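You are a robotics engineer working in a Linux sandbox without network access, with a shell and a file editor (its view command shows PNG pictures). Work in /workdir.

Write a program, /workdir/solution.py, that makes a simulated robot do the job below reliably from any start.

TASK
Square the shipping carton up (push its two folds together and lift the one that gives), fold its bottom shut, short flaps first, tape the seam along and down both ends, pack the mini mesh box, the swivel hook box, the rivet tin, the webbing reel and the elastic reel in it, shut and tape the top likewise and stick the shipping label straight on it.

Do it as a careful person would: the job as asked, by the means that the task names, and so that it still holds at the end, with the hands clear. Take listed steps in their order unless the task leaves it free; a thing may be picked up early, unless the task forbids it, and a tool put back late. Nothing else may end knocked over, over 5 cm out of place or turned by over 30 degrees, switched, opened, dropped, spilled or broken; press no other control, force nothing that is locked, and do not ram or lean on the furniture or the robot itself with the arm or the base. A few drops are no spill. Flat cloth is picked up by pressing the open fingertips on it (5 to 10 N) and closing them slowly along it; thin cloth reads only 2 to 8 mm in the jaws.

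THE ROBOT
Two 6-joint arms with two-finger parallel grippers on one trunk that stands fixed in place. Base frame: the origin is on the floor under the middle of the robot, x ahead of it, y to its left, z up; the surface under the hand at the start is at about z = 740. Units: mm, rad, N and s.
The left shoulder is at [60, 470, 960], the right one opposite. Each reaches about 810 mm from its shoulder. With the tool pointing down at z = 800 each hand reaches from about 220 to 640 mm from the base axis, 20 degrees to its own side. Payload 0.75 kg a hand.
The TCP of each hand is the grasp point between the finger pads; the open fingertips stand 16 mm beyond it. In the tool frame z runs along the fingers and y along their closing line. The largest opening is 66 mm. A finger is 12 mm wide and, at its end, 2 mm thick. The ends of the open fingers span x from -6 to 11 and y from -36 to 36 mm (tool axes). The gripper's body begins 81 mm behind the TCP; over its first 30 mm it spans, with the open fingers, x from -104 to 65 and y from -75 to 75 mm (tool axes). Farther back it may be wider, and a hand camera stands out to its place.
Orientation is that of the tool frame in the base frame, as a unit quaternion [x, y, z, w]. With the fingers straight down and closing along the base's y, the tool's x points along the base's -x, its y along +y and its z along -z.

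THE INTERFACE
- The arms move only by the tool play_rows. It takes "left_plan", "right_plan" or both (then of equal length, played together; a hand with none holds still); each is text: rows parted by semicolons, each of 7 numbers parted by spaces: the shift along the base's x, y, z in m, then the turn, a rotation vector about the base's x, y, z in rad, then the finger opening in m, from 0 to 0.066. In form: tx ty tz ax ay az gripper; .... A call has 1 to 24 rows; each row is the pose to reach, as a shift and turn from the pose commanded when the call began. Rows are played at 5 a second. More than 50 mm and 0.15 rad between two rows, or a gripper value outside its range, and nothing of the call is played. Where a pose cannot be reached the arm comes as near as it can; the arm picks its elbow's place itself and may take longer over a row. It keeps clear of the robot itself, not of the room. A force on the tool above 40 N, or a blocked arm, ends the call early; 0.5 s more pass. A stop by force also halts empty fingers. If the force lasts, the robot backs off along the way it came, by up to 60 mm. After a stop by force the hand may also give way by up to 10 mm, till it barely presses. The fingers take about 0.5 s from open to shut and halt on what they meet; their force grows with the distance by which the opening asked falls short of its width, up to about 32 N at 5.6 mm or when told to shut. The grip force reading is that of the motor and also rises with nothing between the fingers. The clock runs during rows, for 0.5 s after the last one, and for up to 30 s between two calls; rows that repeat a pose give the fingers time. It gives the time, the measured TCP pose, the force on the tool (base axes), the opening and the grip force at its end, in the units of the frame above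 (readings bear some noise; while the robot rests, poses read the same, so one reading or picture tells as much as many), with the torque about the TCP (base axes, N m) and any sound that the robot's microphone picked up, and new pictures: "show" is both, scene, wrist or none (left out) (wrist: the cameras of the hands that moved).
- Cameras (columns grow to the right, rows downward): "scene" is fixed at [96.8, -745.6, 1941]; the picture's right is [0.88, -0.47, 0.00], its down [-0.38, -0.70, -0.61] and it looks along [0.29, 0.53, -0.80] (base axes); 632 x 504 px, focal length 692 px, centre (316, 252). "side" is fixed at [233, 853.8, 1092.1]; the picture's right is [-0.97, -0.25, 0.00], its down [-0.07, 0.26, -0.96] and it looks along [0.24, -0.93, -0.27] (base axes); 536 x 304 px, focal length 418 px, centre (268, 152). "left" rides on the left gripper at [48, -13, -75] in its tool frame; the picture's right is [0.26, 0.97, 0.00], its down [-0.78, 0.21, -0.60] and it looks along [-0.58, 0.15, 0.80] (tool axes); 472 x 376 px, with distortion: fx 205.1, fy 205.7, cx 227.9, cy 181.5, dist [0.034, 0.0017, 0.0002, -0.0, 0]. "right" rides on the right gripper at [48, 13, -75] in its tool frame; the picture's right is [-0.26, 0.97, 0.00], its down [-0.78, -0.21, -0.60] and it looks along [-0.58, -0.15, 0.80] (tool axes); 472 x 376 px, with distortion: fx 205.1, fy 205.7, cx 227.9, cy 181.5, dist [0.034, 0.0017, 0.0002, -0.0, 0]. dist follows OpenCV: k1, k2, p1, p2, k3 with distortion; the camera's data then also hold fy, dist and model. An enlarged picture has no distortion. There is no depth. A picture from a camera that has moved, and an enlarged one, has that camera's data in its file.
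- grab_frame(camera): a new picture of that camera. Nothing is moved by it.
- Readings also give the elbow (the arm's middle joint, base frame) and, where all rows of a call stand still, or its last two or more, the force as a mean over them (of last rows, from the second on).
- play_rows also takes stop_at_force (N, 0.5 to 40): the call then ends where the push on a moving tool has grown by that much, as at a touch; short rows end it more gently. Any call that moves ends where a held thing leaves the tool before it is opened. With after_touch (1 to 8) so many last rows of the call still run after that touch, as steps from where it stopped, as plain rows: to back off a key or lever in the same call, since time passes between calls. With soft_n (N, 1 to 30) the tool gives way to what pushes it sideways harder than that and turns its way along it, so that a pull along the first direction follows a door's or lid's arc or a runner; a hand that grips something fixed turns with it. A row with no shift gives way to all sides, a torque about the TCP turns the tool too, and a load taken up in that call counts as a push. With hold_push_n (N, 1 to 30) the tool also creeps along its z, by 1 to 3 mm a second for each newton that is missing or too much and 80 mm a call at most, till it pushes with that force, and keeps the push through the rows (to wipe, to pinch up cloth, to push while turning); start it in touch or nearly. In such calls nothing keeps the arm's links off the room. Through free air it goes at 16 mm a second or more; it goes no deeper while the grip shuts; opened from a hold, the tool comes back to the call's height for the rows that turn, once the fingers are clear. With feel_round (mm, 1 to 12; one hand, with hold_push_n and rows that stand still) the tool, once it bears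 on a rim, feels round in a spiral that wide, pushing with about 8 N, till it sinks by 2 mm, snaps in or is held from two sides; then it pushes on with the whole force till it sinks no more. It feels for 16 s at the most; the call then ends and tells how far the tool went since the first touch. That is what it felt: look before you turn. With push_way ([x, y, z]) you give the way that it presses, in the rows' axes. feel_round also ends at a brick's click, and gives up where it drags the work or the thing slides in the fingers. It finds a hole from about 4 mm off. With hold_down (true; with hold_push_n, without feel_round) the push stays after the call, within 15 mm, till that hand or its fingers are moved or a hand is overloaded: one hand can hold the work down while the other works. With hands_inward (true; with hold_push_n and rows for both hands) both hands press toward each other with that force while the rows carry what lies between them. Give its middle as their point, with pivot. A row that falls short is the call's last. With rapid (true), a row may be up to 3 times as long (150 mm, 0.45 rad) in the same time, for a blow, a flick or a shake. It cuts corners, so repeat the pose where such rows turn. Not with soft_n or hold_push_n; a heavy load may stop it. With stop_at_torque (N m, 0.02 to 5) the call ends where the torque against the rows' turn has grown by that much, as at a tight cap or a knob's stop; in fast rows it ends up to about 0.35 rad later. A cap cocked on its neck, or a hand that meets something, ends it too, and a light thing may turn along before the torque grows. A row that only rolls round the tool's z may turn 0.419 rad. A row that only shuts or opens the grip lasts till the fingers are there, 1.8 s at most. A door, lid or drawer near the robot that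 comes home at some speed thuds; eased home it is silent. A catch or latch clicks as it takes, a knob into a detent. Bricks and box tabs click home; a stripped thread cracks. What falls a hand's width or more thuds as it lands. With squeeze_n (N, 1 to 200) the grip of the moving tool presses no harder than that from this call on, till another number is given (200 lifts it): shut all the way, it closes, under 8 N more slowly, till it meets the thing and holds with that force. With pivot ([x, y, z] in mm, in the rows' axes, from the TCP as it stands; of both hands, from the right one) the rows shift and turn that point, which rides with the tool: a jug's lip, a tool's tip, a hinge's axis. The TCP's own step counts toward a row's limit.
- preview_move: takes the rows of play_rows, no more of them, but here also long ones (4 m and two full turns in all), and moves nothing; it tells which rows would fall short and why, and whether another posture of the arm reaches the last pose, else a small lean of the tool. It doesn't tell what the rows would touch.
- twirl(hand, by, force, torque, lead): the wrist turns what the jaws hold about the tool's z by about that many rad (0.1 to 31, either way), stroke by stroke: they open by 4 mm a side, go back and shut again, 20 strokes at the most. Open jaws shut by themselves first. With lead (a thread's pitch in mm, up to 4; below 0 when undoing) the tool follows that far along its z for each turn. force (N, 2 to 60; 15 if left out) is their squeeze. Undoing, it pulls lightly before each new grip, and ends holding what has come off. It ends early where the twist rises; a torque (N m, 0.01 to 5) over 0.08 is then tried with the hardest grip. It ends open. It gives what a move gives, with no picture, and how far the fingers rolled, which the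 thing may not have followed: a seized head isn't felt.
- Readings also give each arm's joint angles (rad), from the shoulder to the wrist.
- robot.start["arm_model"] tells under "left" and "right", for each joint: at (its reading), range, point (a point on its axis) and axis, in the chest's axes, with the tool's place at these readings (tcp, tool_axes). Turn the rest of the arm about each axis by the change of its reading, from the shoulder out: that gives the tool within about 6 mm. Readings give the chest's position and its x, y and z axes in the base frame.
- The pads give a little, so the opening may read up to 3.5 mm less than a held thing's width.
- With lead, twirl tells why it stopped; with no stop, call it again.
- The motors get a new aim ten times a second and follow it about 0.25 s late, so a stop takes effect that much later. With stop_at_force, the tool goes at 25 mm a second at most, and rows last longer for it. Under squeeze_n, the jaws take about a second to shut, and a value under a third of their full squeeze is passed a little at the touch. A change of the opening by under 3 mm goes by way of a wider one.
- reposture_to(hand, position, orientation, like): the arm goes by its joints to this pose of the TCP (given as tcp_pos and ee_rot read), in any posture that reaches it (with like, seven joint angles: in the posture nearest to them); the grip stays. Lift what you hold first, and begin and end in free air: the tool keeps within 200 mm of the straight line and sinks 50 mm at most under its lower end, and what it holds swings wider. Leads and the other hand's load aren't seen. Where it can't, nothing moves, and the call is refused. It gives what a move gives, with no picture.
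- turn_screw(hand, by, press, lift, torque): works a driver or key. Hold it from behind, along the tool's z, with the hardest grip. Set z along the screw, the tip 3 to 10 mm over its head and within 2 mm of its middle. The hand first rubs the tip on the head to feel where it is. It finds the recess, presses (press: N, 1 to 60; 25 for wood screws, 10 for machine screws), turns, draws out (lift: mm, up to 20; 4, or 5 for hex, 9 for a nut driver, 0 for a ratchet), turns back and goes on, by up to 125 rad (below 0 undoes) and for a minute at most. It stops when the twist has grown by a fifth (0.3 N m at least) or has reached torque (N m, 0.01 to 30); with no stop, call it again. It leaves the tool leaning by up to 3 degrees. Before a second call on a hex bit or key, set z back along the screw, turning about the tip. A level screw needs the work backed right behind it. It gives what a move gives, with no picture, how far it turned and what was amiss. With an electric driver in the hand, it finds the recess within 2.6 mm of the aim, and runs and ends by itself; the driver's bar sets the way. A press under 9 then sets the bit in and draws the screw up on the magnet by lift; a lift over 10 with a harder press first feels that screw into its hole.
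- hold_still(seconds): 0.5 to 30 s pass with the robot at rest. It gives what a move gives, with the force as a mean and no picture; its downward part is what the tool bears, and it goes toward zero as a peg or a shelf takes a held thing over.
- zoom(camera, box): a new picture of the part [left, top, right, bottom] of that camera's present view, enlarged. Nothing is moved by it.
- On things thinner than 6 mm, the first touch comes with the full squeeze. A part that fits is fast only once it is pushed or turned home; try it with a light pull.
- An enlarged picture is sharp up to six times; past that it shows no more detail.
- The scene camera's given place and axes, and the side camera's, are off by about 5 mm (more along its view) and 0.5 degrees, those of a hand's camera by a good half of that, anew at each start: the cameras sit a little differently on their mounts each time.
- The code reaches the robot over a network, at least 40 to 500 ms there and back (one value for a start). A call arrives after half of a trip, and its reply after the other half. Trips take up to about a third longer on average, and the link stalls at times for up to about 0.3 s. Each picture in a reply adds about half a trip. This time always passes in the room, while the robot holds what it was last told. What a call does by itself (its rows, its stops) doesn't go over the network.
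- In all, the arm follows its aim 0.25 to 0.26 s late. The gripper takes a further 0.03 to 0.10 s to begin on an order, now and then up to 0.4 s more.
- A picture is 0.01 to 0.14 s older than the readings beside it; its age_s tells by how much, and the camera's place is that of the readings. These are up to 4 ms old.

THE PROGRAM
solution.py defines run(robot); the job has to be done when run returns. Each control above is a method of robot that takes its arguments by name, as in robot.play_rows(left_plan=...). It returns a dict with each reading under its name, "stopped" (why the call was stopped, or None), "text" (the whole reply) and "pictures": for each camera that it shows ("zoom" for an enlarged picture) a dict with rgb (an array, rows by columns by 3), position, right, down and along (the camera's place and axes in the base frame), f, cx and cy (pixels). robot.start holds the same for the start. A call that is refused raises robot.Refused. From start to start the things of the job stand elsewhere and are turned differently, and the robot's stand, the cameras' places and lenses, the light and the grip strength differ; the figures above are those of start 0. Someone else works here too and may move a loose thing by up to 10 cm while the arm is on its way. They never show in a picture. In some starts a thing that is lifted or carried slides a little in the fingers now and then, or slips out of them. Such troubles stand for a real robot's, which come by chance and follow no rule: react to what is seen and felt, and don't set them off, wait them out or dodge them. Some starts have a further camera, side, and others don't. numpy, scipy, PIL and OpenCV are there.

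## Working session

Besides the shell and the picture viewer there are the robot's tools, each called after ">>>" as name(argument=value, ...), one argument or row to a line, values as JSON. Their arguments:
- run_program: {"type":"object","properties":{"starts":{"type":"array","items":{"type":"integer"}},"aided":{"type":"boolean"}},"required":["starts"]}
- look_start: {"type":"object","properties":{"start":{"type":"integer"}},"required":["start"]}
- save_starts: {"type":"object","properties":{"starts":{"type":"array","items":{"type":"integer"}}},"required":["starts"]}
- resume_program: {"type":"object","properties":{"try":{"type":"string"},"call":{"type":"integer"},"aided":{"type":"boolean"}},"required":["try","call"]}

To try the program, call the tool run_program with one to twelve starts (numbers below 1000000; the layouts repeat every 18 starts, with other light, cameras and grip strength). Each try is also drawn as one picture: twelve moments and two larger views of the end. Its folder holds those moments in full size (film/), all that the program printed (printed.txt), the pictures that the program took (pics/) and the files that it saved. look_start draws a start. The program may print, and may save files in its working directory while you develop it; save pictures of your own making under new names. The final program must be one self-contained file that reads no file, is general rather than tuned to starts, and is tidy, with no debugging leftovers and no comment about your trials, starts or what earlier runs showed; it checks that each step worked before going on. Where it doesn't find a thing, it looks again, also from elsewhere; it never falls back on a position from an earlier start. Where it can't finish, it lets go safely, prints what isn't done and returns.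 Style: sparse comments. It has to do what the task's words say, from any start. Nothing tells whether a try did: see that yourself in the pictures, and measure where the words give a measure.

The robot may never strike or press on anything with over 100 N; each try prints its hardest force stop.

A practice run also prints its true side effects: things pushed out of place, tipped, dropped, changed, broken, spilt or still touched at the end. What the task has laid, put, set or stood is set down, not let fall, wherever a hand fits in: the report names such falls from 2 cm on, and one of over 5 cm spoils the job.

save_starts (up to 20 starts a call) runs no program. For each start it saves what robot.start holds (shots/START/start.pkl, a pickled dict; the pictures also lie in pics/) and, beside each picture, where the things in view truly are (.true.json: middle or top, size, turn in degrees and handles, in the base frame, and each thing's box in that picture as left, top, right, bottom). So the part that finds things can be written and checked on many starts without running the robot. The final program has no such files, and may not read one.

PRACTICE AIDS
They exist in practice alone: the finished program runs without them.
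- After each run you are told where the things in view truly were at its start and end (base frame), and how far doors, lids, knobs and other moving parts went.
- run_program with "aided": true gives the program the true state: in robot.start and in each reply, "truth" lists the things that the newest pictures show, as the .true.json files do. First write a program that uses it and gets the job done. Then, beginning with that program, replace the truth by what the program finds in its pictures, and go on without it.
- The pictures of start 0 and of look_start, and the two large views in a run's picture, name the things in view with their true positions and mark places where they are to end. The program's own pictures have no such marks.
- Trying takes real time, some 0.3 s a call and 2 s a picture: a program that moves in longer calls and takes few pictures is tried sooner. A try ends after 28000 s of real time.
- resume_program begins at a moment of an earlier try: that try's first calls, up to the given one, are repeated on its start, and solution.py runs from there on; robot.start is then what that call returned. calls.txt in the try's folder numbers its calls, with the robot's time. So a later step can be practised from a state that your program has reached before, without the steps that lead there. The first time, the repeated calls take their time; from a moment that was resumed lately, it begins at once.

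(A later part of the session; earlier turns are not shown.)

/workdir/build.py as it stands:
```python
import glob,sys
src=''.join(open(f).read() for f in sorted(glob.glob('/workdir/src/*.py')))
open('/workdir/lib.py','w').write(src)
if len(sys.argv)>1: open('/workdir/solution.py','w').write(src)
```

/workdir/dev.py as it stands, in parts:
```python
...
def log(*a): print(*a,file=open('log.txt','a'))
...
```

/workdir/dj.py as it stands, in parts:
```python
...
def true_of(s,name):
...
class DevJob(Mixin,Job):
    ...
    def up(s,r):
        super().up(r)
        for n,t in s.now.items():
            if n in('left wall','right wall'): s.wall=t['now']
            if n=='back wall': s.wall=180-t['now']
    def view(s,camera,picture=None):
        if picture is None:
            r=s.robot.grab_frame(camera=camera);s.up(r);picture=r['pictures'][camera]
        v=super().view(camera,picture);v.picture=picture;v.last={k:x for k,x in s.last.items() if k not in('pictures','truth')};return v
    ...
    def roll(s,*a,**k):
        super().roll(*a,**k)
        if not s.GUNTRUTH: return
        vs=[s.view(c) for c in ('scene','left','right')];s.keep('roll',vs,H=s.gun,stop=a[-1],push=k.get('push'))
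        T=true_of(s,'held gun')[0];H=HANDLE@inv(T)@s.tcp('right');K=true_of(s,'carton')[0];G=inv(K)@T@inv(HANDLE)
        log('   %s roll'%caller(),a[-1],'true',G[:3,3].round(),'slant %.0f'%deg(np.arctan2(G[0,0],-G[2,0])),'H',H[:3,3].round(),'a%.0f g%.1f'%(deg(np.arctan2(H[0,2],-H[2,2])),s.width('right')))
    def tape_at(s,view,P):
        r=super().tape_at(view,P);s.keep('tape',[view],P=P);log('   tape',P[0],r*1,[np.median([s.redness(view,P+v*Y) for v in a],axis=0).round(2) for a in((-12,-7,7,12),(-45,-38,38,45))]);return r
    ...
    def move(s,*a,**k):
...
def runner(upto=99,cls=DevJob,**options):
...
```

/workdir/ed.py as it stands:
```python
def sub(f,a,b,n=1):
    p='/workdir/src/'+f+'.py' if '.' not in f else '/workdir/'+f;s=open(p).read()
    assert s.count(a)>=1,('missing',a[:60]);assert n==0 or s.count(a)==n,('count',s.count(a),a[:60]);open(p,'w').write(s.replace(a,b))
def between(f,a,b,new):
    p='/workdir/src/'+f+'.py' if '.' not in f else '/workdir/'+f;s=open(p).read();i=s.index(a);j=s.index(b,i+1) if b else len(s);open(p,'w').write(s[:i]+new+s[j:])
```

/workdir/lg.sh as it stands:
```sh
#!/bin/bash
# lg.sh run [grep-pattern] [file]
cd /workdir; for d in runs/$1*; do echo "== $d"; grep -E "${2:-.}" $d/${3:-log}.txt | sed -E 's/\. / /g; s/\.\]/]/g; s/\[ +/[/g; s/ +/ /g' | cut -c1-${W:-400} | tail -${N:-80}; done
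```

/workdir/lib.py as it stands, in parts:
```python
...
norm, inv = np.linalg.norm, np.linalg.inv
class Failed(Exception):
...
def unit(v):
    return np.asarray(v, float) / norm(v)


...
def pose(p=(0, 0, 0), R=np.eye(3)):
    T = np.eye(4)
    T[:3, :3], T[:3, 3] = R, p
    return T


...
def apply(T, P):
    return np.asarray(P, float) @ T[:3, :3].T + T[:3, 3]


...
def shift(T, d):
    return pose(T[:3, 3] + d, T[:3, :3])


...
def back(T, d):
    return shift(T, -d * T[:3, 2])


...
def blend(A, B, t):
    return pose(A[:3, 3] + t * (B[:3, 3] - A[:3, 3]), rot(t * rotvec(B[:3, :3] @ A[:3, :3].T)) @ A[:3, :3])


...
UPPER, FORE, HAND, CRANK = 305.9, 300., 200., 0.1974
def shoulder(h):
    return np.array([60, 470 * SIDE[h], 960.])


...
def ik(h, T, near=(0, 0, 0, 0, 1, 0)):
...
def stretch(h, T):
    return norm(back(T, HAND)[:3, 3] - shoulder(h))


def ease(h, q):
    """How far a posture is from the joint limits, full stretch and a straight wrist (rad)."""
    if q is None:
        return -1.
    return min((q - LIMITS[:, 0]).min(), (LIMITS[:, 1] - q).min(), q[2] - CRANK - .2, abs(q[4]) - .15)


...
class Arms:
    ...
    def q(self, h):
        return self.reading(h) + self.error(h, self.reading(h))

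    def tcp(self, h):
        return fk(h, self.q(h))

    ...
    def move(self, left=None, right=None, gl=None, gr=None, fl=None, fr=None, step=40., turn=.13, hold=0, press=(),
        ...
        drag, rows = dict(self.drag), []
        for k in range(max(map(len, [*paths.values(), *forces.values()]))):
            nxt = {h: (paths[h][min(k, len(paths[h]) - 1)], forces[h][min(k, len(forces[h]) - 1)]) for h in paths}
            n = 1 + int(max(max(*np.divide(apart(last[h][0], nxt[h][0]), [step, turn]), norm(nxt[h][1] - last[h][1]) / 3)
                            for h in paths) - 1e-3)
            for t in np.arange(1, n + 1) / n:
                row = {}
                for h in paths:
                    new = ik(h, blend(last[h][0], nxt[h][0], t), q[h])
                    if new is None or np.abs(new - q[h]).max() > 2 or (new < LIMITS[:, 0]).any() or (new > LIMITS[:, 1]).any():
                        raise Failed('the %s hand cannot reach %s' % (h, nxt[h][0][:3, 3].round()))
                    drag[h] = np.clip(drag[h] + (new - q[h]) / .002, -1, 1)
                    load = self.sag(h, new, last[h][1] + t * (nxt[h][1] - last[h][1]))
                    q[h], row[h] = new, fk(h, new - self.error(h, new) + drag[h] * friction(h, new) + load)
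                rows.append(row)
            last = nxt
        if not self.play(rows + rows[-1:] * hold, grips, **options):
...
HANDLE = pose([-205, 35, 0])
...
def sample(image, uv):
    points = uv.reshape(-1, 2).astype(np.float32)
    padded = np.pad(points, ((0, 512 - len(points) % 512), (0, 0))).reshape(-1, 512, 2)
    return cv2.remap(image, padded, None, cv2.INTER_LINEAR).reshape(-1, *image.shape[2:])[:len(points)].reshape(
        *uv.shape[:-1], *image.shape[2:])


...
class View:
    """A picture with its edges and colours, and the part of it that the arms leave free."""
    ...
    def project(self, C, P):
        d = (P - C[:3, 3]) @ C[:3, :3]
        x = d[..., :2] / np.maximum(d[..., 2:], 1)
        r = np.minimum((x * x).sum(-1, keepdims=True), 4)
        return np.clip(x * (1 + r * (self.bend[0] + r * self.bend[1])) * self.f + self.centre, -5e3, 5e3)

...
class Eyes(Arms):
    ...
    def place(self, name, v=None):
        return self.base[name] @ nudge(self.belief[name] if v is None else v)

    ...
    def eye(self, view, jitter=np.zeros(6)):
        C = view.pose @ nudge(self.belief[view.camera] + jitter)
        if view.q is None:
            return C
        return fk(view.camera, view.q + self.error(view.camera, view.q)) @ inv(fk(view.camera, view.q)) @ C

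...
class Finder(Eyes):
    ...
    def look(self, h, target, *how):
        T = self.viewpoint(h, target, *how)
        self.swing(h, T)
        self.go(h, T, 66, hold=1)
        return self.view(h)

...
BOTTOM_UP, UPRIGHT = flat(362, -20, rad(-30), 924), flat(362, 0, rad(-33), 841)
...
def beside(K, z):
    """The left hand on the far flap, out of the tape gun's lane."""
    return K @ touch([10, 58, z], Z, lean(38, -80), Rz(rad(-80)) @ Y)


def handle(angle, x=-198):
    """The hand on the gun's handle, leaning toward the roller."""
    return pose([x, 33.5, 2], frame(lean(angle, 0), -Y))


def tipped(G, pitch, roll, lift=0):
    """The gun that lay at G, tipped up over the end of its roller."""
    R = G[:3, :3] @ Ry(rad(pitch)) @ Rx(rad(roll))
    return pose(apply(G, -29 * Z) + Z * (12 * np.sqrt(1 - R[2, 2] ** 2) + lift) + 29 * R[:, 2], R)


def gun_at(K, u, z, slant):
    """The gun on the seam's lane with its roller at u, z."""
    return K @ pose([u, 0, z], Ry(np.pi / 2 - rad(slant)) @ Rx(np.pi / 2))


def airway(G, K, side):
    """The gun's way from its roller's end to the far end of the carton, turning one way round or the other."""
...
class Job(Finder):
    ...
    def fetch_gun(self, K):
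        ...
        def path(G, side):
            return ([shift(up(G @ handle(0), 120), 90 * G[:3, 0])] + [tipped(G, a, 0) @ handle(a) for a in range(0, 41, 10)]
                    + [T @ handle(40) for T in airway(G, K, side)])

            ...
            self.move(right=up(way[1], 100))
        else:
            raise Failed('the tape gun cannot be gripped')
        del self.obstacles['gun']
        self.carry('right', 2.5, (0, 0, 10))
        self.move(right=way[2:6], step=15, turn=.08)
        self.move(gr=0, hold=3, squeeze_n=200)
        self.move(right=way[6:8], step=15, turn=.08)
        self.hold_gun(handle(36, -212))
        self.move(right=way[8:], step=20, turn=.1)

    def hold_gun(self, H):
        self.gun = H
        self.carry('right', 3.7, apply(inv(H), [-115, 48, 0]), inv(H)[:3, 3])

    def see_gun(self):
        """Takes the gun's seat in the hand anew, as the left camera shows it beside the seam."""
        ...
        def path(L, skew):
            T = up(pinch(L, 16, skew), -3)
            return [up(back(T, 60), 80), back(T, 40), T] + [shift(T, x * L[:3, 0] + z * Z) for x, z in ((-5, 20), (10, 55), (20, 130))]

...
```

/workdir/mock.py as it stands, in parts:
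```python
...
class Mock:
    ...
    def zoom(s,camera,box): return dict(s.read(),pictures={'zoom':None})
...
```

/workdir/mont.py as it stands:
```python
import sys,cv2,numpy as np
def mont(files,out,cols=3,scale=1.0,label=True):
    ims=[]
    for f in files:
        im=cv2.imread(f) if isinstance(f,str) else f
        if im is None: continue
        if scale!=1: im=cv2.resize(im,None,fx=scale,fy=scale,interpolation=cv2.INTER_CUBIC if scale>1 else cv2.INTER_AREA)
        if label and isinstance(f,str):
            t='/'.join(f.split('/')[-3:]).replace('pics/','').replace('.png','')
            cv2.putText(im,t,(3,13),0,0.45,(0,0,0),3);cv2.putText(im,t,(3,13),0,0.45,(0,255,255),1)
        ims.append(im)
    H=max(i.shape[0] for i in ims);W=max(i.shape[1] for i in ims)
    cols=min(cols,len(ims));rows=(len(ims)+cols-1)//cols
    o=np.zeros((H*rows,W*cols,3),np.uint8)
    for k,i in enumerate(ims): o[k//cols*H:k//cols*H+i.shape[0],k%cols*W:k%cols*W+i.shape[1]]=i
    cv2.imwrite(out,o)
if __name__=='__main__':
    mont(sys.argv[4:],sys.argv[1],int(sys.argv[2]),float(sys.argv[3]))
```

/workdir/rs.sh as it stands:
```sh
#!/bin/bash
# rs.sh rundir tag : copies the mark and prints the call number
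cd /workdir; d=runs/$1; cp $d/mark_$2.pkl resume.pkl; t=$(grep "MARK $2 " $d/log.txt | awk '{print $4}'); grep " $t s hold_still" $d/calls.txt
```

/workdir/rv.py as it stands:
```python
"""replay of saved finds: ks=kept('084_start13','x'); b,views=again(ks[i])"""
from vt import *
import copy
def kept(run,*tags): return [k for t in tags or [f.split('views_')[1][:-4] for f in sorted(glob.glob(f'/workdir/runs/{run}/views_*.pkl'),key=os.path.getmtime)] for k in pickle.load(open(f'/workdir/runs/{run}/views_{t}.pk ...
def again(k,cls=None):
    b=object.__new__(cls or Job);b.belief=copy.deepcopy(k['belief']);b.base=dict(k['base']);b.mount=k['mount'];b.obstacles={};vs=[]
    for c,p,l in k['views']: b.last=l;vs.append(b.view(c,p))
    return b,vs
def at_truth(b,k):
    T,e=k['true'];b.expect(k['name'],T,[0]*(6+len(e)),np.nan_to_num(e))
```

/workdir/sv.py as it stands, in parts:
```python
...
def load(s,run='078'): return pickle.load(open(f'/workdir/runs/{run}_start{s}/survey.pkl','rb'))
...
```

View /workdir/v/a.png

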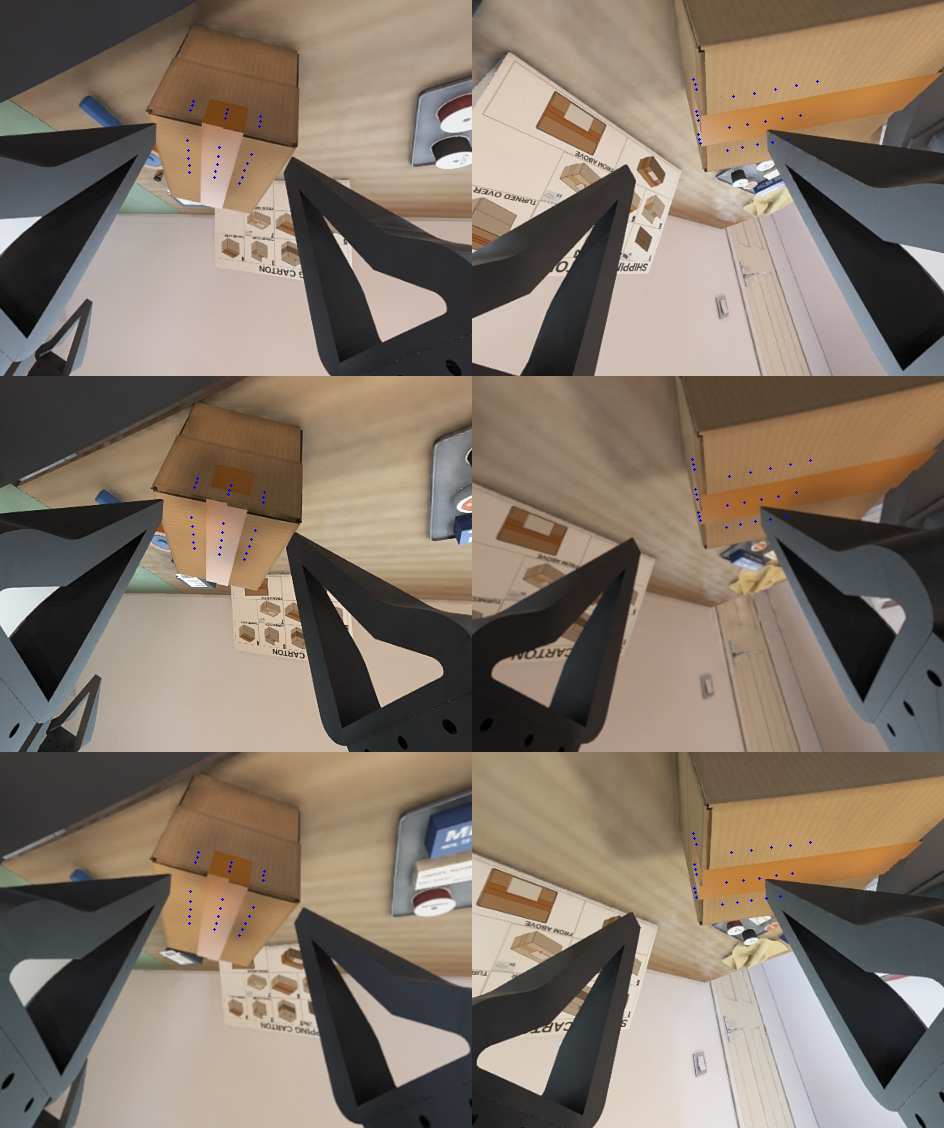

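```bash
cd /workdir && cat > t.py <<'E'
from rv import *
from PIL import Image
rows=[]
for S in (12,1,3,13):
    ks=[k for k in kept(f'088_start{S}','x') if k['name']=='tape'];row=[]
    for i in (0,4,8):
        b,(v,)=again(ks[i]);C=b.eye(v);K=b.place('carton')
        zz,yy=np.mgrid[40:-100:-.7,100:-100:-.7];P=np.stack([np.where(zz>5,-122+zz-5,-122),yy,np.minimum(zz,5)],-1)
        im=sample(v.rgb,v.project(C,apply(K,P))).copy()
        for z in range(0,-81,-20): im[int((40-z)/.7),:14]=255
        row.append(im)
    rows.append(np.hstack(row))
Image.fromarray(np.vstack(rows)).save('v/a.png')
E
python3 t.py; for s in 1 3 13; do echo $s; grep -E " roll \(-1[0134]" runs/088_start$s/log.txt | sed -E 's/\. / /g; s/\.\]/]/g; s/\[ +/[/g; s/ +/ /g; s/.*roll//; s/ H .*//' | paste -sd'|' | fold -w 330 | head -4; done
```

```text
1
 (-108, 17, 25) true [-90 -2 17] slant 29| (-111, 17, 25) true [-107 -4 17] slant 26| (-106, 38, 28) true [-108 -1 34] slant 27| (-140, 22, 36) true [-138 2 26] slant 36| (-142, -15, 48) true [-137 1 -10] slant 47| (-136, -15, 48) true [-137 -9 -44] slant 42| (-136, -48, 48) true [-135 -1 -55] slant 42| (-139, -52, 28) true [-14
6 3 -40] slant 20| (-108, 17, 25) true [-82 -1 16] slant 31| (-111, 17, 25) true [-94 -3 16] slant 29| (-106, 38, 28) true [-124 -1 36] slant 24| (-140, 22, 36) true [-141 -3 30] slant 35| (-142, -15, 48) true [-142 -2 -9] slant 47| (-136, -15, 48) true [-135 -4 -18] slant 43| (-136, -48, 48) true [-137 -4 -51] slant 41| (-139, 
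-52, 28) true [-155 -1 -50] slant 20| (-108, 17, 25) true [-105 1 16] slant 26| (-111, 17, 25) true [-110 -0 16] slant 25| (-106, 38, 28) true [-125 -1 36] slant 24| (-140, 22, 36) true [-147 1 21] slant 34| (-142, -15, 48) true [-145 1 -15] slant 47| (-136, -15, 48) true [-137 -1 -25] slant 42| (-136, -48, 48) true [-136 0 -54]
 slant 42| (-139, -52, 28) true [-157 2 -52] slant 21
3
 (-108, 17, 25) true [-94 1 17] slant 29| (-111, 17, 25) true [-101 -1 16] slant 28| (-106, 38, 28) true [-118 -4 31] slant 26| (-140, 22, 36) true [-134 -1 23] slant 37| (-142, -15, 48) true [-138 -1 -12] slant 49| (-136, -15, 48) true [-137 -3 -23] slant 43| (-136, -48, 48) true [-136 -5 -60] slant 44| (-139, -52, 28) true [-1
48 -1 -48] slant 23| (-108, 17, 25) true [-96 -1 17] slant 29| (-111, 17, 25) true [-106 -2 16] slant 27| (-106, 38, 28) true [-119 -3 33] slant 26| (-140, 22, 36) true [-140 -1 25] slant 36| (-142, -15, 48) true [-141 0 -13] slant 48| (-136, -15, 48) true [-136 -3 -22] slant 44| (-136, -48, 48) true [-137 -5 -63] slant 44| (-13
9, -52, 28) true [-144 -1 -43] slant 24| (-108, 17, 25) true [-81 0 17] slant 33| (-111, 17, 25) true [-95 -2 16] slant 30| (-106, 38, 28) true [-119 -2 33] slant 26| (-140, 22, 36) true [-138 0 27] slant 37| (-142, -15, 48) true [-139 -3 -11] slant 49| (-136, -15, 48) true [-135 -4 -20] slant 44| (-136, -48, 48) true [-135 -5 -
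56] slant 45| (-139, -52, 28) true [-145 -1 -44] slant 24
13
 (-108, 17, 25) true [-101 -2 17] slant 26| (-111, 17, 25) true [-111 -5 16] slant 24| (-106, 38, 28) true [-127 -9 25] slant 23| (-140, 22, 36) true [-144 -5 21] slant 34| (-142, -15, 48) true [-141 -3 -16] slant 47| (-136, -15, 48) true [-137 -3 -24] slant 43| (-136, -48, 48) true [-136 -5 -56] slant 43| (-139, -52, 28) true [
-152 -3 -52] slant 23| (-108, 17, 25) true [-101 -3 17] slant 25| (-111, 17, 25) true [-110 -4 16] slant 24| (-106, 38, 28) true [-130 -8 23] slant 23| (-140, 22, 36) true [-137 -2 20] slant 35| (-142, -15, 48) true [-140 -6 -16] slant 47| (-136, -15, 48) true [-135 -4 -23] slant 44| (-136, -48, 48) true [-136 -5 -55] slant 43| 
(-139, -52, 28) true [-153 -2 -52] slant 22| (-108, 17, 25) true [-106 -139 -74] slant 6| (-111, 17, 25) true [-95 -137 -27] slant 7| (-106, 38, 28) true [-83 -136 41] slant 11| (-140, 22, 36) true [-122 -133 9] slant 19| (-142, -15, 48) true [-116 -132 -35] slant 31| (-136, -15, 48) true [-64 -149 -28] slant 33| (-136, -48, 48)
 true [-85 -146 -64] slant 31| (-139, -52, 28) true [-88 -149 -63] slant 12
```

View /workdir/v/a.png

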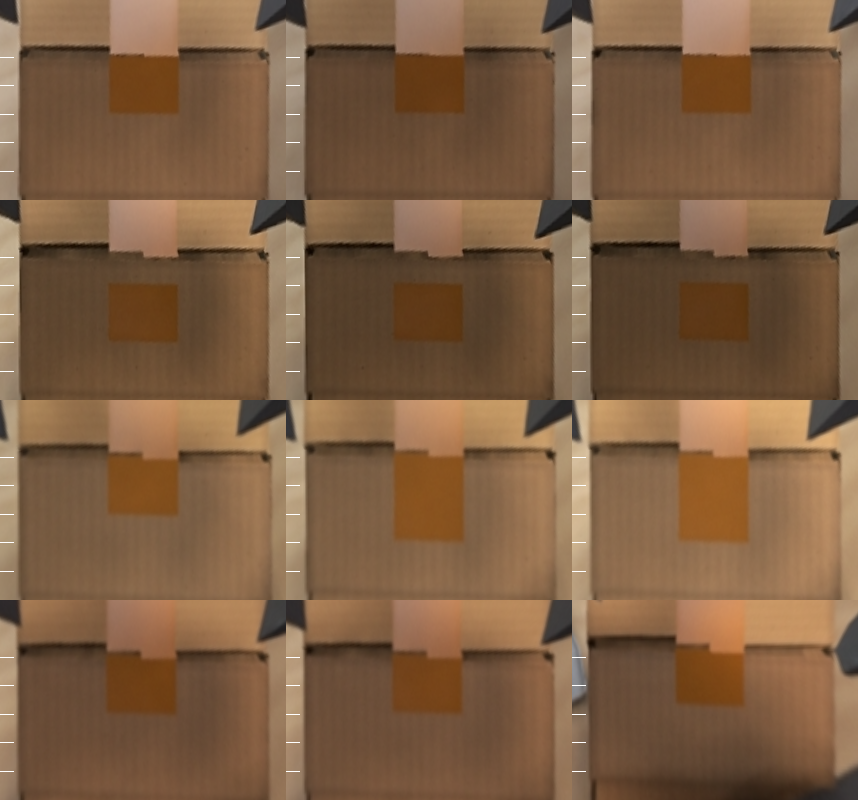

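```bash
cd /workdir; ls v | head -50; ls runs | head -20
```

```text
a.png
b.png
003_start0
004_start12
005_start12
006_start12
007_start2
008_start2
009_start2
010_start12
011_start12
012_start2
013_start9
014_start9
015_start9
016_start9
017_start9
018_start9
019_start13
020_start13
021_start13
021_start2
```

```bash
cd /workdir && cat > solution.py <<'E'
import sys; sys.path.insert(0,'/workdir')
from dj import *
from PIL import Image
def run(robot):
    s=DevJob(robot);s.obstacles['unseen']=pose([500,0,0]),[400,900,835]
    P=np.array([780,-50,880]);v=s.look('right',P,20,25,380,0)
    u=v.project(s.eye(v),P);log(u)
    for i,(dx,dy,w) in enumerate(((0,0,150),(-55,-40,65),(55,-40,65),(-55,45,65),(55,45,65))):
        r=robot.zoom(camera='right',box=[int(max(u[0]+dx-w,0)),int(max(u[1]+dy-w*.8,0)),int(u[0]+dx+w),int(u[1]+dy+w*.8)])
        Image.fromarray(r['pictures']['zoom']['rgb'][::-1,::-1]).save(f'z{i}.png')
E
```

```text
(no output)
```

>>> run_program(
  starts=[12],
  aided=true,
)

```text
start 12: the program ran to its end; ended at 5 s after 8 calls; force stops 0; side effects: none; picture: runs/089_start12/film.png
truly, at the start (base frame, mm): shipping carton middle [395.0, 143.0, 742.0], turned -76.0 degrees; mini mesh box middle [673.0, 500.0, 762.0], turned 6.0 degrees; shipping carton inside top [352.0, 132.0, 828.0], turned -76.0 degrees; swivel hook box middle [637.0, 411.0, 757.0], turned 6.0 degrees; rivet tin middle [739.0, 421.0, 756.0], turned 6.0 degrees; webbing reel middle [641.0, 324.0, 759.0], turned 6.0 degrees; elastic reel middle [740.0, 334.0, 765.0], turned 6.0 degrees; shipping label middle [640.0, -303.0, 815.0], turned -93.0 degrees; shipping carton back bottom flap middle [346.0, -45.0, 752.0], turned to 0.0 degrees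 (shut 90.0, open 0.0); shipping carton back wall middle [437.0, -22.0, 752.0], turned to 178.0 degrees (shut 90.0, open 0.0); shipping carton front bottom flap middle [304.0, 120.0, 742.0], turned to 0.0 degrees (shut 90.0, open 0.0); shipping carton back top flap middle [528.0, 1.0, 752.0], turned to 0.0 degrees (shut 90.0, open 0.0); shipping carton left bottom flap middle [299.0, 155.0, 749.0], turned to 0.0 degrees (shut 90.0, open 0.0); shipping carton left wall middle [386.0, 177.0, 749.0], turned to 2.0 degrees (shut 90.0, open 0.0); shipping carton front top flap middle [486.0, 166.0, 742.0], turned to 0.0 degrees (shut 90.0, open 0.0); blue tape gun middle [410.0, -294.0, 769.0], turned 0.0 degrees
truly, at the end (base frame, mm): shipping carton middle [395.0, 143.0, 742.0], turned -76.0 degrees; mini mesh box middle [673.0, 500.0, 762.0], turned 6.0 degrees; shipping carton inside top [352.0, 132.0, 828.0], turned -76.0 degrees; swivel hook box middle [637.0, 411.0, 757.0], turned 6.0 degrees; rivet tin middle [739.0, 421.0, 756.0], turned 6.0 degrees; webbing reel middle [641.0, 324.0, 759.0], turned 6.0 degrees; elastic reel middle [740.0, 334.0, 765.0], turned 6.0 degrees; shipping label middle [640.0, -303.0, 815.0], turned -93.0 degrees; shipping carton back top flap middle [528.0, 1.0, 752.0], turned to 0.0 degrees (shut 90.0, open 0.0); blue tape gun middle [410.0, -294.0, 769.0], turned 0.0 degrees; shipping carton back wall middle [437.0, -22.0, 752.0], turned to 178.0 degrees (shut 90.0, open 0.0); label feeder middle [666.0, -304.0, 777.0], turned -93.0 degrees; leaflet middle [776.0, -7.0, 873.0], turned -95.0 degrees; shipping carton back bottom flap middle [346.0, -45.0, 752.0], turned to 0.0 degrees (shut 90.0, open 0.0); shipping carton left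 wall middle [386.0, 177.0, 749.0], turned to 2.0 degrees (shut 90.0, open 0.0); shipping carton left bottom flap middle [299.0, 155.0, 749.0], turned to 0.0 degrees (shut 90.0, open 0.0)
truly, parts that move: shipping carton back bottom flap turns from 90 (shut) to 0 (open) degrees: 0 at the start, 0 to 0 on the way, 0 at the end; shipping carton back wall turns from 90 (shut) to 0 (open) degrees: 178 at the start, 178 to 178 on the way, 178 at the end; shipping carton front bottom flap turns from 90 (shut) to 0 (open) degrees: 0 at the start, 0 to 0 on the way, 0 at the end; shipping carton back top flap turns from 90 (shut) to 0 (open) degrees: 0 at the start, 0 to 0 on the way, 0 at the end; shipping carton left bottom flap turns from 90 (shut) to 0 (open) degrees: 0 at the start, 0 to 0 on the way, 0 at the end; shipping carton left wall turns from 90 (shut) to 0 (open) degrees: 2 at the start, 2 to 2 on the way, 2 at the end; shipping carton front top flap turns from 90 (shut) to 0 (open) degrees: 0 at the start, 0 to 0 on the way, 0 at the end
```

View /workdir/runs/089_start12/z0.png

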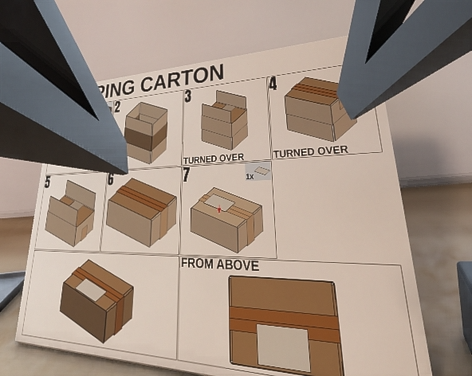

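```bash
cd /workdir && python3 mont.py v/a.png 2 1.3 runs/089_start12/z1.png runs/089_start12/z2.png runs/089_start12/z3.png runs/089_start12/z4.png
```

```text
(no output)
```

View /workdir/v/a.png

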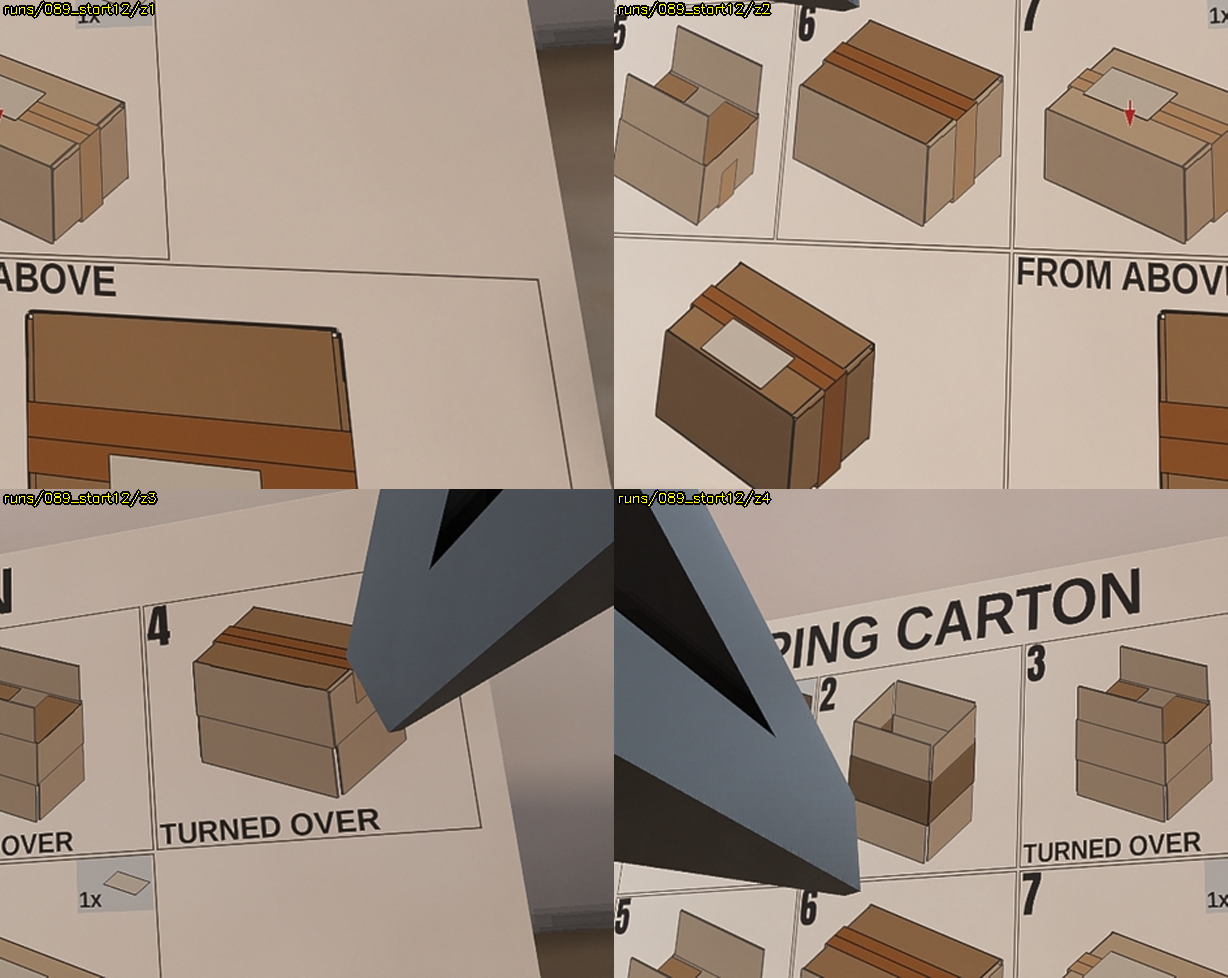

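```bash
cd /workdir; cat > t.py <<'E'
from lib import *
import pickle
for S in (13,9,3,1,5,12,0,7):
    p=pickle.load(open(f'shots/{S}/start.pkl','rb'))['pictures'];print(S,{c:np.round(p[c]['position']) for c in p if c in('scene','side')})
for K in (BOTTOM_UP,UPRIGHT):
  for a in (30,35,40,48):
    print('a',a,end=' ')
    for st in ((210,5,0),(138,-55,-12),(139,46,-8),(-106,38,28),(-140,22,36),(-142,-8,48),(-136,-8,56),(-136,-62,56),(-165,45,8)):
        T=gun_at(K,*st)@handle(a,-207);q=ik('right',T)
        print('%.0f/%.2f'%(stretch('right',T),ease('right',q)),end=' ')
    print(ik('right',gun_at(K,-136,-8,56)@handle(a,-207)).round(2))
E
python3 t.py; grep -n "def gun_truth" -A14 dev.py; grep "see_gun" runs/088_start5/log.txt | cut -c1-150; tail -3 runs/088_start5/trace.txt | cut -c1-200
```

```text
13 {'scene': array([ 856., -582., 1539.]), 'side': array([ 145.,  868., 1284.])}
9 {'scene': array([ 850.,  660., 1520.]), 'side': array([  32.,  806., 1258.])}
3 {'scene': array([ 241., -669., 1581.]), 'side': array([ 136.,  843., 1186.])}
1 {'scene': array([   7.,  988., 1688.]), 'side': array([-399., -795., 1425.])}
5 {'scene': array([-170.,  480., 1992.]), 'side': array([ 305.,  866., 1232.])}
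12 {'scene': array([ 366.,  896., 1462.]), 'side': array([-203., 1167., 1347.])}
0 {'scene': array([  97., -746., 1941.]), 'side': array([ 233.,  854., 1092.])}
7 {'scene': array([ 158.,  547., 1687.]), 'side': array([  69.,  905., 1088.])}
a 30 537/0.70 498/0.62 541/0.74 501/0.70 514/0.83 515/0.77 520/0.68 506/0.62 504/0.59 [ 1.79  0.54  1.28 -1.37  1.14  0.67]
a 35 551/0.66 513/0.70 557/0.61 518/0.81 531/0.81 532/0.72 537/0.63 523/0.58 520/0.72 [ 1.79  0.59  1.16 -1.28  1.23  0.58]
a 40 565/0.53 528/0.80 573/0.47 535/0.78 548/0.68 549/0.66 554/0.57 540/0.53 537/0.76 [ 1.8   0.65  1.03 -1.22  1.33  0.5 ]
a 48 590/0.26 553/0.64 599/0.11 563/0.56 576/0.43 577/0.42 582/0.37 567/0.43 565/0.54 [ 1.8   0.77  0.77 -1.14  1.51  0.36]
a 30 492/0.45 464/0.44 493/0.51 489/0.64 514/0.74 530/0.54 541/0.44 536/0.36 483/0.46 [ 1.77  0.78  1.13 -1.4   1.15  0.78]
a 35 505/0.52 477/0.48 508/0.60 505/0.73 530/0.70 546/0.50 557/0.39 552/0.32 499/0.56 [ 1.77  0.83  1.01 -1.31  1.24  0.68]
a 40 519/0.61 491/0.55 524/0.72 522/0.83 546/0.65 562/0.45 574/0.33 568/0.26 515/0.68 [ 1.77  0.89  0.85 -1.23  1.34  0.58]
a 48 543/0.72 515/0.70 550/0.67 549/0.68 573/0.46 589/0.28 601/0.06 594/0.12 541/0.73 [ 1.77  1.08  0.46 -1.14  1.54  0.37]
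52:def gun_truth(g,R0):
53-    d=unit(np.array(g['centre'])-g['handles'][0]);e=unit([93,17,0])
54-    f=lambda r:np.r_[(rot(r)@R0)@e-d,np.arccos((rot(r)@R0)[2,2])-np.radians(g['tilt']),0.05*r]
55-    R=rot(least_squares(f,np.zeros(3)).x)@R0
56-    return pose(np.array(g['centre'])+R@[141.5,-50.5,0],R)
!! see_gun:1556 find held gun left 0.80 roller[211.  28.  18.] err[  1.   2. -10.] rot[-2. -1.  1.] H[-211.   34.   -3.] a46 CHEAT
   see_gun:1556 find held gun left 0.92 roller[116.   3.  17.] err[-0.  4.  1.] rot[2. 0. 0.] H[-204.   31.   -5.] a48
   see_gun:1556 find held gun left 0.94 roller[60. -3. 16.] err[ 0.  4. -4.] rot[ 2.  0. -0.] H[-209.   31.   -4.] a48
524.8 stroke:1603 r p[ 238   88 1112] e[  3  -2 -19] r3 F[ 2 -8  6] g23 | 
527.2 stroke:1604 r p[ 229   92 1117] e[ -2   1 -13] r1 F[ 1 -1  8] g23 | 
530.2 stroke:1605 r p[ 221   97 1142] e[-7  3 -6] r3 F[  1 -14 -11] g22 | 
```

```bash
cd /workdir && cat > t.py <<'E'
from ed import *
sub('f_carton','np.sqrt(1 - R[2, 2] ** 2)','norm(R[:2, 2])')
sub('g_tape','''[tipped(G, a, 0) @ handle(a) for a in range(0, 41, 10)]
                    + [T @ handle(40) for T in airway(G, K, side)])''','''[tipped(G, a, 0) @ handle(.9 * a) for a in range(0, 41, 10)]
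                    + [T @ handle(36) for T in airway(G, K, side)])''')
sub('g_tape','self.hold_gun(handle(36, -212))','self.hold_gun(handle(37, -206))')
sub('a_geom','''def ease(h, q):''','''def drawn_in(h, T, reach=590):
    """The pose, brought a little nearer where the arm would be all but straight."""
    arm = back(T, HAND)[:3, 3] - shoulder(h)
    return shift(T, -unit(arm) * np.clip(norm(arm) - reach, 0, 30))


def ease(h, q):''')
sub('b_motion','new = ik(h, blend(last[h][0], nxt[h][0], t), q[h])','new = ik(h, drawn_in(h, blend(last[h][0], nxt[h][0], t)), q[h])')
sub('dj.py','''    def tape_at(s,view,P):''','''    def wallpic(s,camera,end,text=''):
        K=true_of(s,'carton')[0];v=s.view(camera);zz,yy=np.mgrid[40:-90:-.8,50:-50:-.8];P=apply(K,np.stack([end*np.where(zz>5,122-zz+5,122),yy,np.minimum(zz,5)],-1))
        u=v.project(s.eye(v),P).reshape(-1,2);c=u.mean(0);w=45
        z=View(camera,s.robot.zoom(camera=camera,box=[int(c[0]-w),int(c[1]-w*.8),int(c[0]+w),int(c[1]+w*.8)])['pictures']['zoom'])
        im=sample(z.rgb,z.project(s.eye(z),P)).copy()
        for t in range(0,-81,-20): im[int((40-t)/.8),:10]=255
        cv2.putText(im,text,(2,158),0,.4,(255,255,0));cv2.imwrite('wall_%06.1f_%s.png'%(s.last['clock'],camera),im[...,::-1])
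    def tape_at(s,view,P):''')
E
python3 t.py && python3 build.py && ./rs.sh 088_start13 6 && cat > solution.py <<'E'
import sys; sys.path.insert(0,'/workdir')
from dj import *
class J(DevJob):
    def z(s): return '%.0f'%apply(inv(true_of(s,'carton')[0]),(true_of(s,'held gun')[0]@inv(HANDLE))[:3,3])[2]
    def stroke(self):
        self.roll((210, 5, 0), step=20, hold=1);self.see_gun()
        self.roll((170, -40, -10), step=20)
        self.roll((150, -52, -12), (138, -52, -12))
        self.roll((136, -52, -12), push=-4 * X, hold=5);self.wallpic('scene',1,self.z())
        for z in (-40,-25,-12,-3):
            self.roll((136, z, -12), push=-4 * X, step=3,hold=2);self.wallpic('scene',1,self.z())
        self.roll((141, 25, -10))
        self.roll((139, 46, -8), hold=1);self.wallpic('scene',1,self.z())
        self.roll((108, 32, 0), (108, 20, 0))
        self.roll((108, 17, 0), push=-5 * Z, hold=5);self.wallpic('scene',1,'top')
        self.see_gun()
        self.roll((75, 17, 0), (50, 17, 0), push=-5 * Z)
        self.see_gun()
        K = self.place('carton')
        self.move(left=up(self.tcp('left'), 25), fl=0, step=15)
        self.move(left=[shift(up(self.tcp('left'), 10), 55 * K[:3, 1]), beside(K, 35)])
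        self.move(left=beside(K, 8), step=10)
        self.move(fl=-10 * Z, hold=6, hold_push_n=8, push_way=[0, 0, -1], hold_down=True)
        self.roll((0, 17, 5), (-55, 17, 15), push=-5 * Z)
        self.roll((-108, 17, 25), push=-5 * Z)
        self.roll((-111, 17, 25), push=-5 * Z, hold=1);self.wallpic('side',-1,'top')
        self.roll((-106, 38, 28))
        self.roll((-140, 22, 36))
        self.roll((-140, -5, 52));self.wallpic('side',-1,'free')
        for z in (-5,-13,-21,-29,-37,-45,-53,-61):
            self.roll((-136, z, 52), push=4 * X, hold=4,step=4);self.wallpic('side',-1,self.z())
        self.roll((-136, -63, 38), (-139, -63, 28), push=4 * X);self.wallpic('side',-1,'cut')
        self.roll((-160, -55, 28), (-175, -10, 18), (-165, 45, 8), step=15);self.wallpic('side',-1,'away');self.wallpic('scene',1,'away')
        raise Failed('done')
run=runner(7,J,CHEAT=('tube','carton','held gun'),GUNTRUTH=True)
E
```

```text
263 373.1 s hold_still
```

>>> resume_program(
  try="088_start13",
  call=263,
  aided=true,
)

```text
start 13: the program ran to its end; ended at 525 s after 194 calls; force stops 0; side effects: order carton back bottom is still touched; tape gun is still touched; picture: runs/090_start13/film.png
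truly, at the start (base frame, mm): shipping carton middle [465.0, 38.0, 742.0], turned -100.0 degrees; mini mesh box middle [406.0, 343.0, 762.0], turned 97.0 degrees; shipping carton inside top [421.0, 46.0, 828.0], turned -100.0 degrees; swivel hook box middle [496.0, 309.0, 757.0], turned 97.0 degrees; rivet tin middle [484.0, 410.0, 756.0], turned 97.0 degrees; webbing reel middle [583.0, 314.0, 759.0], turned 97.0 degrees; elastic reel middle [571.0, 413.0, 765.0], turned 97.0 degrees; shipping label middle [672.0, -316.0, 815.0], turned -122.0 degrees; picking tray middle [496.0, 354.0, 746.0], turned 97.0 degrees; shipping carton back bottom flap middle [342.0, -112.0, 752.0], turned to 0.0 degrees (shut 90.0, open 0.0); shipping carton front bottom flap middle [373.0, 55.0, 742.0], turned to 0.0 degrees (shut 90.0, open 0.0); shipping carton back wall middle [435.0, -129.0, 752.0], turned to 178.0 degrees (shut 90.0, open 0.0); shipping carton left bottom flap middle [383.0, 89.0, 749.0], turned to 0.0 degrees (shut 90.0, open 0.0); shipping carton left wall middle [471.0, 73.0, 749.0], turned to 2.0 degrees (shut 90.0, open 0.0); shipping carton left top flap middle [560.0, 57.0, 749.0], turned to 0.0 degrees (shut 90.0, open 0.0); shipping carton back top flap middle [527.0, -146.0, 752.0], turned to 0.0 degrees (shut 90.0, open 0.0)
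truly, at the end (base frame, mm): shipping carton middle [310.0, -78.0, 876.0], turned -30.0 degrees; mini mesh box middle [386.0, 373.0, 762.0], turned 97.0 degrees; shipping carton inside top [354.0, -3.0, 921.0], turned -30.0 degrees; swivel hook box middle [476.0, 338.0, 757.0], turned 97.0 degrees; rivet tin middle [464.0, 439.0, 756.0], turned 97.0 degrees; webbing reel middle [563.0, 343.0, 759.0], turned 97.0 degrees; elastic reel middle [552.0, 442.0, 765.0], turned 97.0 degrees; shipping label middle [672.0, -316.0, 815.0], turned -122.0 degrees; shipping carton back bottom flap middle [381.0, 32.0, 927.0], turned to 90.2 degrees (shut 90.0, open 0.0); shipping carton back wall middle [403.0, 69.0, 876.0], turned to 92.0 degrees (shut 90.0, open 0.0); blue tape gun middle [241.0, 65.0, 1103.0], turned -25.0 degrees; shipping carton right bottom flap middle [425.0, -43.0, 923.0], turned to 90.0 degrees (shut 90.0, open 0.0); shipping carton front bottom flap middle [332.0, -41.0, 927.0], turned to 90.2 degrees (shut 90.0, open 0.0); shipping carton left bottom flap middle [288.0, 34.0, 923.0], turned to 90.0 degrees (shut 90.0, open 0.0); shipping carton right wall middle [462.0, -65.0, 876.0], turned to 88.0 degrees (shut 90.0, open 0.0); shipping carton left wall middle [251.0, 57.0, 876.0], turned to 88.0 degrees (shut 90.0, open 0.0)
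truly, parts that move: shipping carton back bottom flap turns from 90 (shut) to 0 (open) degrees: 0 at the start, -1.4 to 90.3 on the way, 90.2 at the end; shipping carton front bottom flap turns from 90 (shut) to 0 (open) degrees: 0 at the start, -1.4 to 90.3 on the way, 90.2 at the end; shipping carton back wall turns from 90 (shut) to 0 (open) degrees: 178 at the start, 45 to 178 on the way, 92 at the end; shipping carton left bottom flap turns from 90 (shut) to 0 (open) degrees: 0 at the start, 0 to 147.4 on the way, 90 at the end; shipping carton left wall turns from 90 (shut) to 0 (open) degrees: 2 at the start, 2 to 135 on the way, 88 at the end; shipping carton left top flap turns from 90 (shut) to 0 (open) degrees: 0 at the start, 0 to 0 on the way, 0 at the end; shipping carton back top flap turns from 90 (shut) to 0 (open) degrees: 0 at the start, -0.2 to 5.7 on the way, -0.2 at the end; shipping carton front top flap turns from 90 (shut) to 0 (open) degrees: 0 at the start, -0.2 to 2.8 on the way, 2.8 at the end
```

```bash
cd /workdir && cat > wp.py <<'E'
import sys,glob,cv2,numpy as np
I=[cv2.imread(f) for r in sys.argv[1:] for f in sorted(glob.glob(f'/workdir/runs/{r}*/wall_*.png'))];n=10
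I+=[I[0]*0]*(-len(I)%n);cv2.imwrite('/workdir/v/a.png',np.vstack([np.hstack(I[i:i+n]) for i in range(0,len(I),n)]))
E
python3 wp.py 090; N=40 W=110 ./lg.sh 090 "roll"
```

```text
== runs/090_start13
 seal:1497 roll (210, 5, 0) true [210 -8 5] slant -1 H [-206 39 5] a36 g21.7
!! see_gun:1562 find held gun left 0.93 roller[210 -8 5] err[10 -6 0] rot[1 -1 1] H[-205 33 1] a35 CHEAT
 seal:1497 roll (170, -40, -10) true [176 -0 -39] slant -10 H [-207 38 3] a36 g21.7
 seal:1497 roll (138, -52, -12) true [142 -3 -57] slant -12 H [-207 39 3] a36 g21.7
 seal:1497 roll (136, -52, -12) true [136 3 -53] slant -10 H [-208 40 2] a37 g21.7
 seal:1497 roll (136, -40, -12) true [136 -1 -51] slant -10 H [-207 39 3] a37 g21.7
 seal:1497 roll (136, -25, -12) true [137 9 -44] slant -6 H [-208 40 2] a38 g22.3
 seal:1497 roll (136, -12, -12) true [135 3 -24] slant -4 H [-208 41 3] a37 g23.2
 seal:1497 roll (136, -3, -12) true [137 1 -17] slant -3 H [-208 40 2] a37 g23.3
 seal:1497 roll (141, 25, -10) true [139 11 38] slant -9 H [-210 40 2] a38 g21.5
 seal:1497 roll (139, 46, -8) true [150 9 41] slant -6 H [-209 39 2] a38 g21.5
 seal:1497 roll (108, 20, 0) true [119 7 16] slant 3 H [-210 40 2] a38 g21.5
 seal:1497 roll (108, 17, 0) true [118 7 17] slant 1 H [-209 39 1] a38 g21.5
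 see_gun:1562 find held gun left 0.86 roller[118 7 17] err[0 -3 1] rot[-1 -1 0] H[-208 39 2] a37
 seal:1497 roll (50, 17, 0) true [62 1 16] slant 1 H [-210 38 1] a38 g21.5
!! see_gun:1562 find held gun left 0.88 roller[62 1 16] err[6 -1 4] rot[0 0 2] H[-206 38 0] a38 CHEAT
 seal:1497 roll (-55, 17, 15) true [-44 -0 16] slant 16 H [-209 39 -1] a38 g21.5
 seal:1497 roll (-108, 17, 25) true [-92 -2 16] slant 28 H [-208 39 -2] a39 g21.5
 seal:1497 roll (-111, 17, 25) true [-106 -4 17] slant 26 H [-208 38 -2] a38 g21.5
 seal:1497 roll (-106, 38, 28) true [-118 -7 30] slant 25 H [-208 38 -1] a38 g21.5
 seal:1497 roll (-140, 22, 36) true [-135 -2 24] slant 36 H [-207 38 -2] a39 g21.5
 seal:1497 roll (-140, -5, 52) true [-136 -0 -3] slant 52 H [-206 38 -3] a39 g21.5
 seal:1497 roll (-136, -5, 52) true [-136 -5 -11] slant 48 H [-207 37 -2] a38 g22.8
 seal:1497 roll (-136, -13, 52) true [-136 0 -27] slant 47 H [-208 37 -2] a38 g22.8
 seal:1497 roll (-136, -21, 52) true [-134 -4 -33] slant 47 H [-208 36 -2] a38 g22.5
 seal:1497 roll (-136, -29, 52) true [-133 -4 -39] slant 47 H [-208 37 -2] a38 g22.5
 seal:1497 roll (-136, -37, 52) true [-134 -4 -45] slant 47 H [-208 37 -2] a37 g22.5
 seal:1497 roll (-136, -45, 52) true [-134 -5 -51] slant 47 H [-208 37 -2] a37 g22.5
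 seal:1497 roll (-136, -53, 52) true [-136 -3 -62] slant 46 H [-208 37 -2] a37 g22.5
 seal:1497 roll (-136, -61, 52) true [-135 -7 -71] slant 46 H [-208 36 -2] a37 g22.5
 seal:1497 roll (-139, -63, 28) true [-152 -3 -52] slant 23 H [-210 37 -1] a36 g22.6
 seal:1497 roll (-165, 45, 8) true [-180 3 35] slant 2 H [-211 38 -2] a39 g22.0
```

View /workdir/v/a.png

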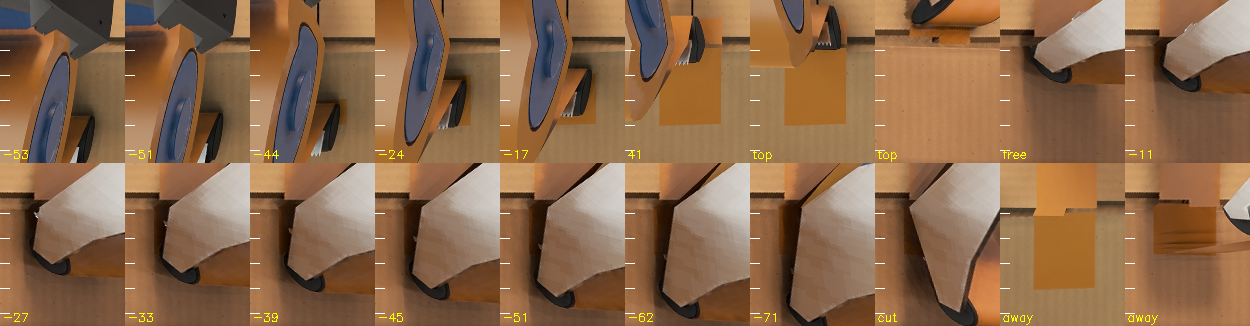

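```bash
cd /workdir && P=($(ls runs/090_start13/pics/*zoom*.png)); echo ${#P[@]}; python3 mont.py v/a.png 3 0.8 ${P[9]} ${P[11]} ${P[13]} ${P[15]} ${P[17]} ${P[18]}
```

```text
20
```

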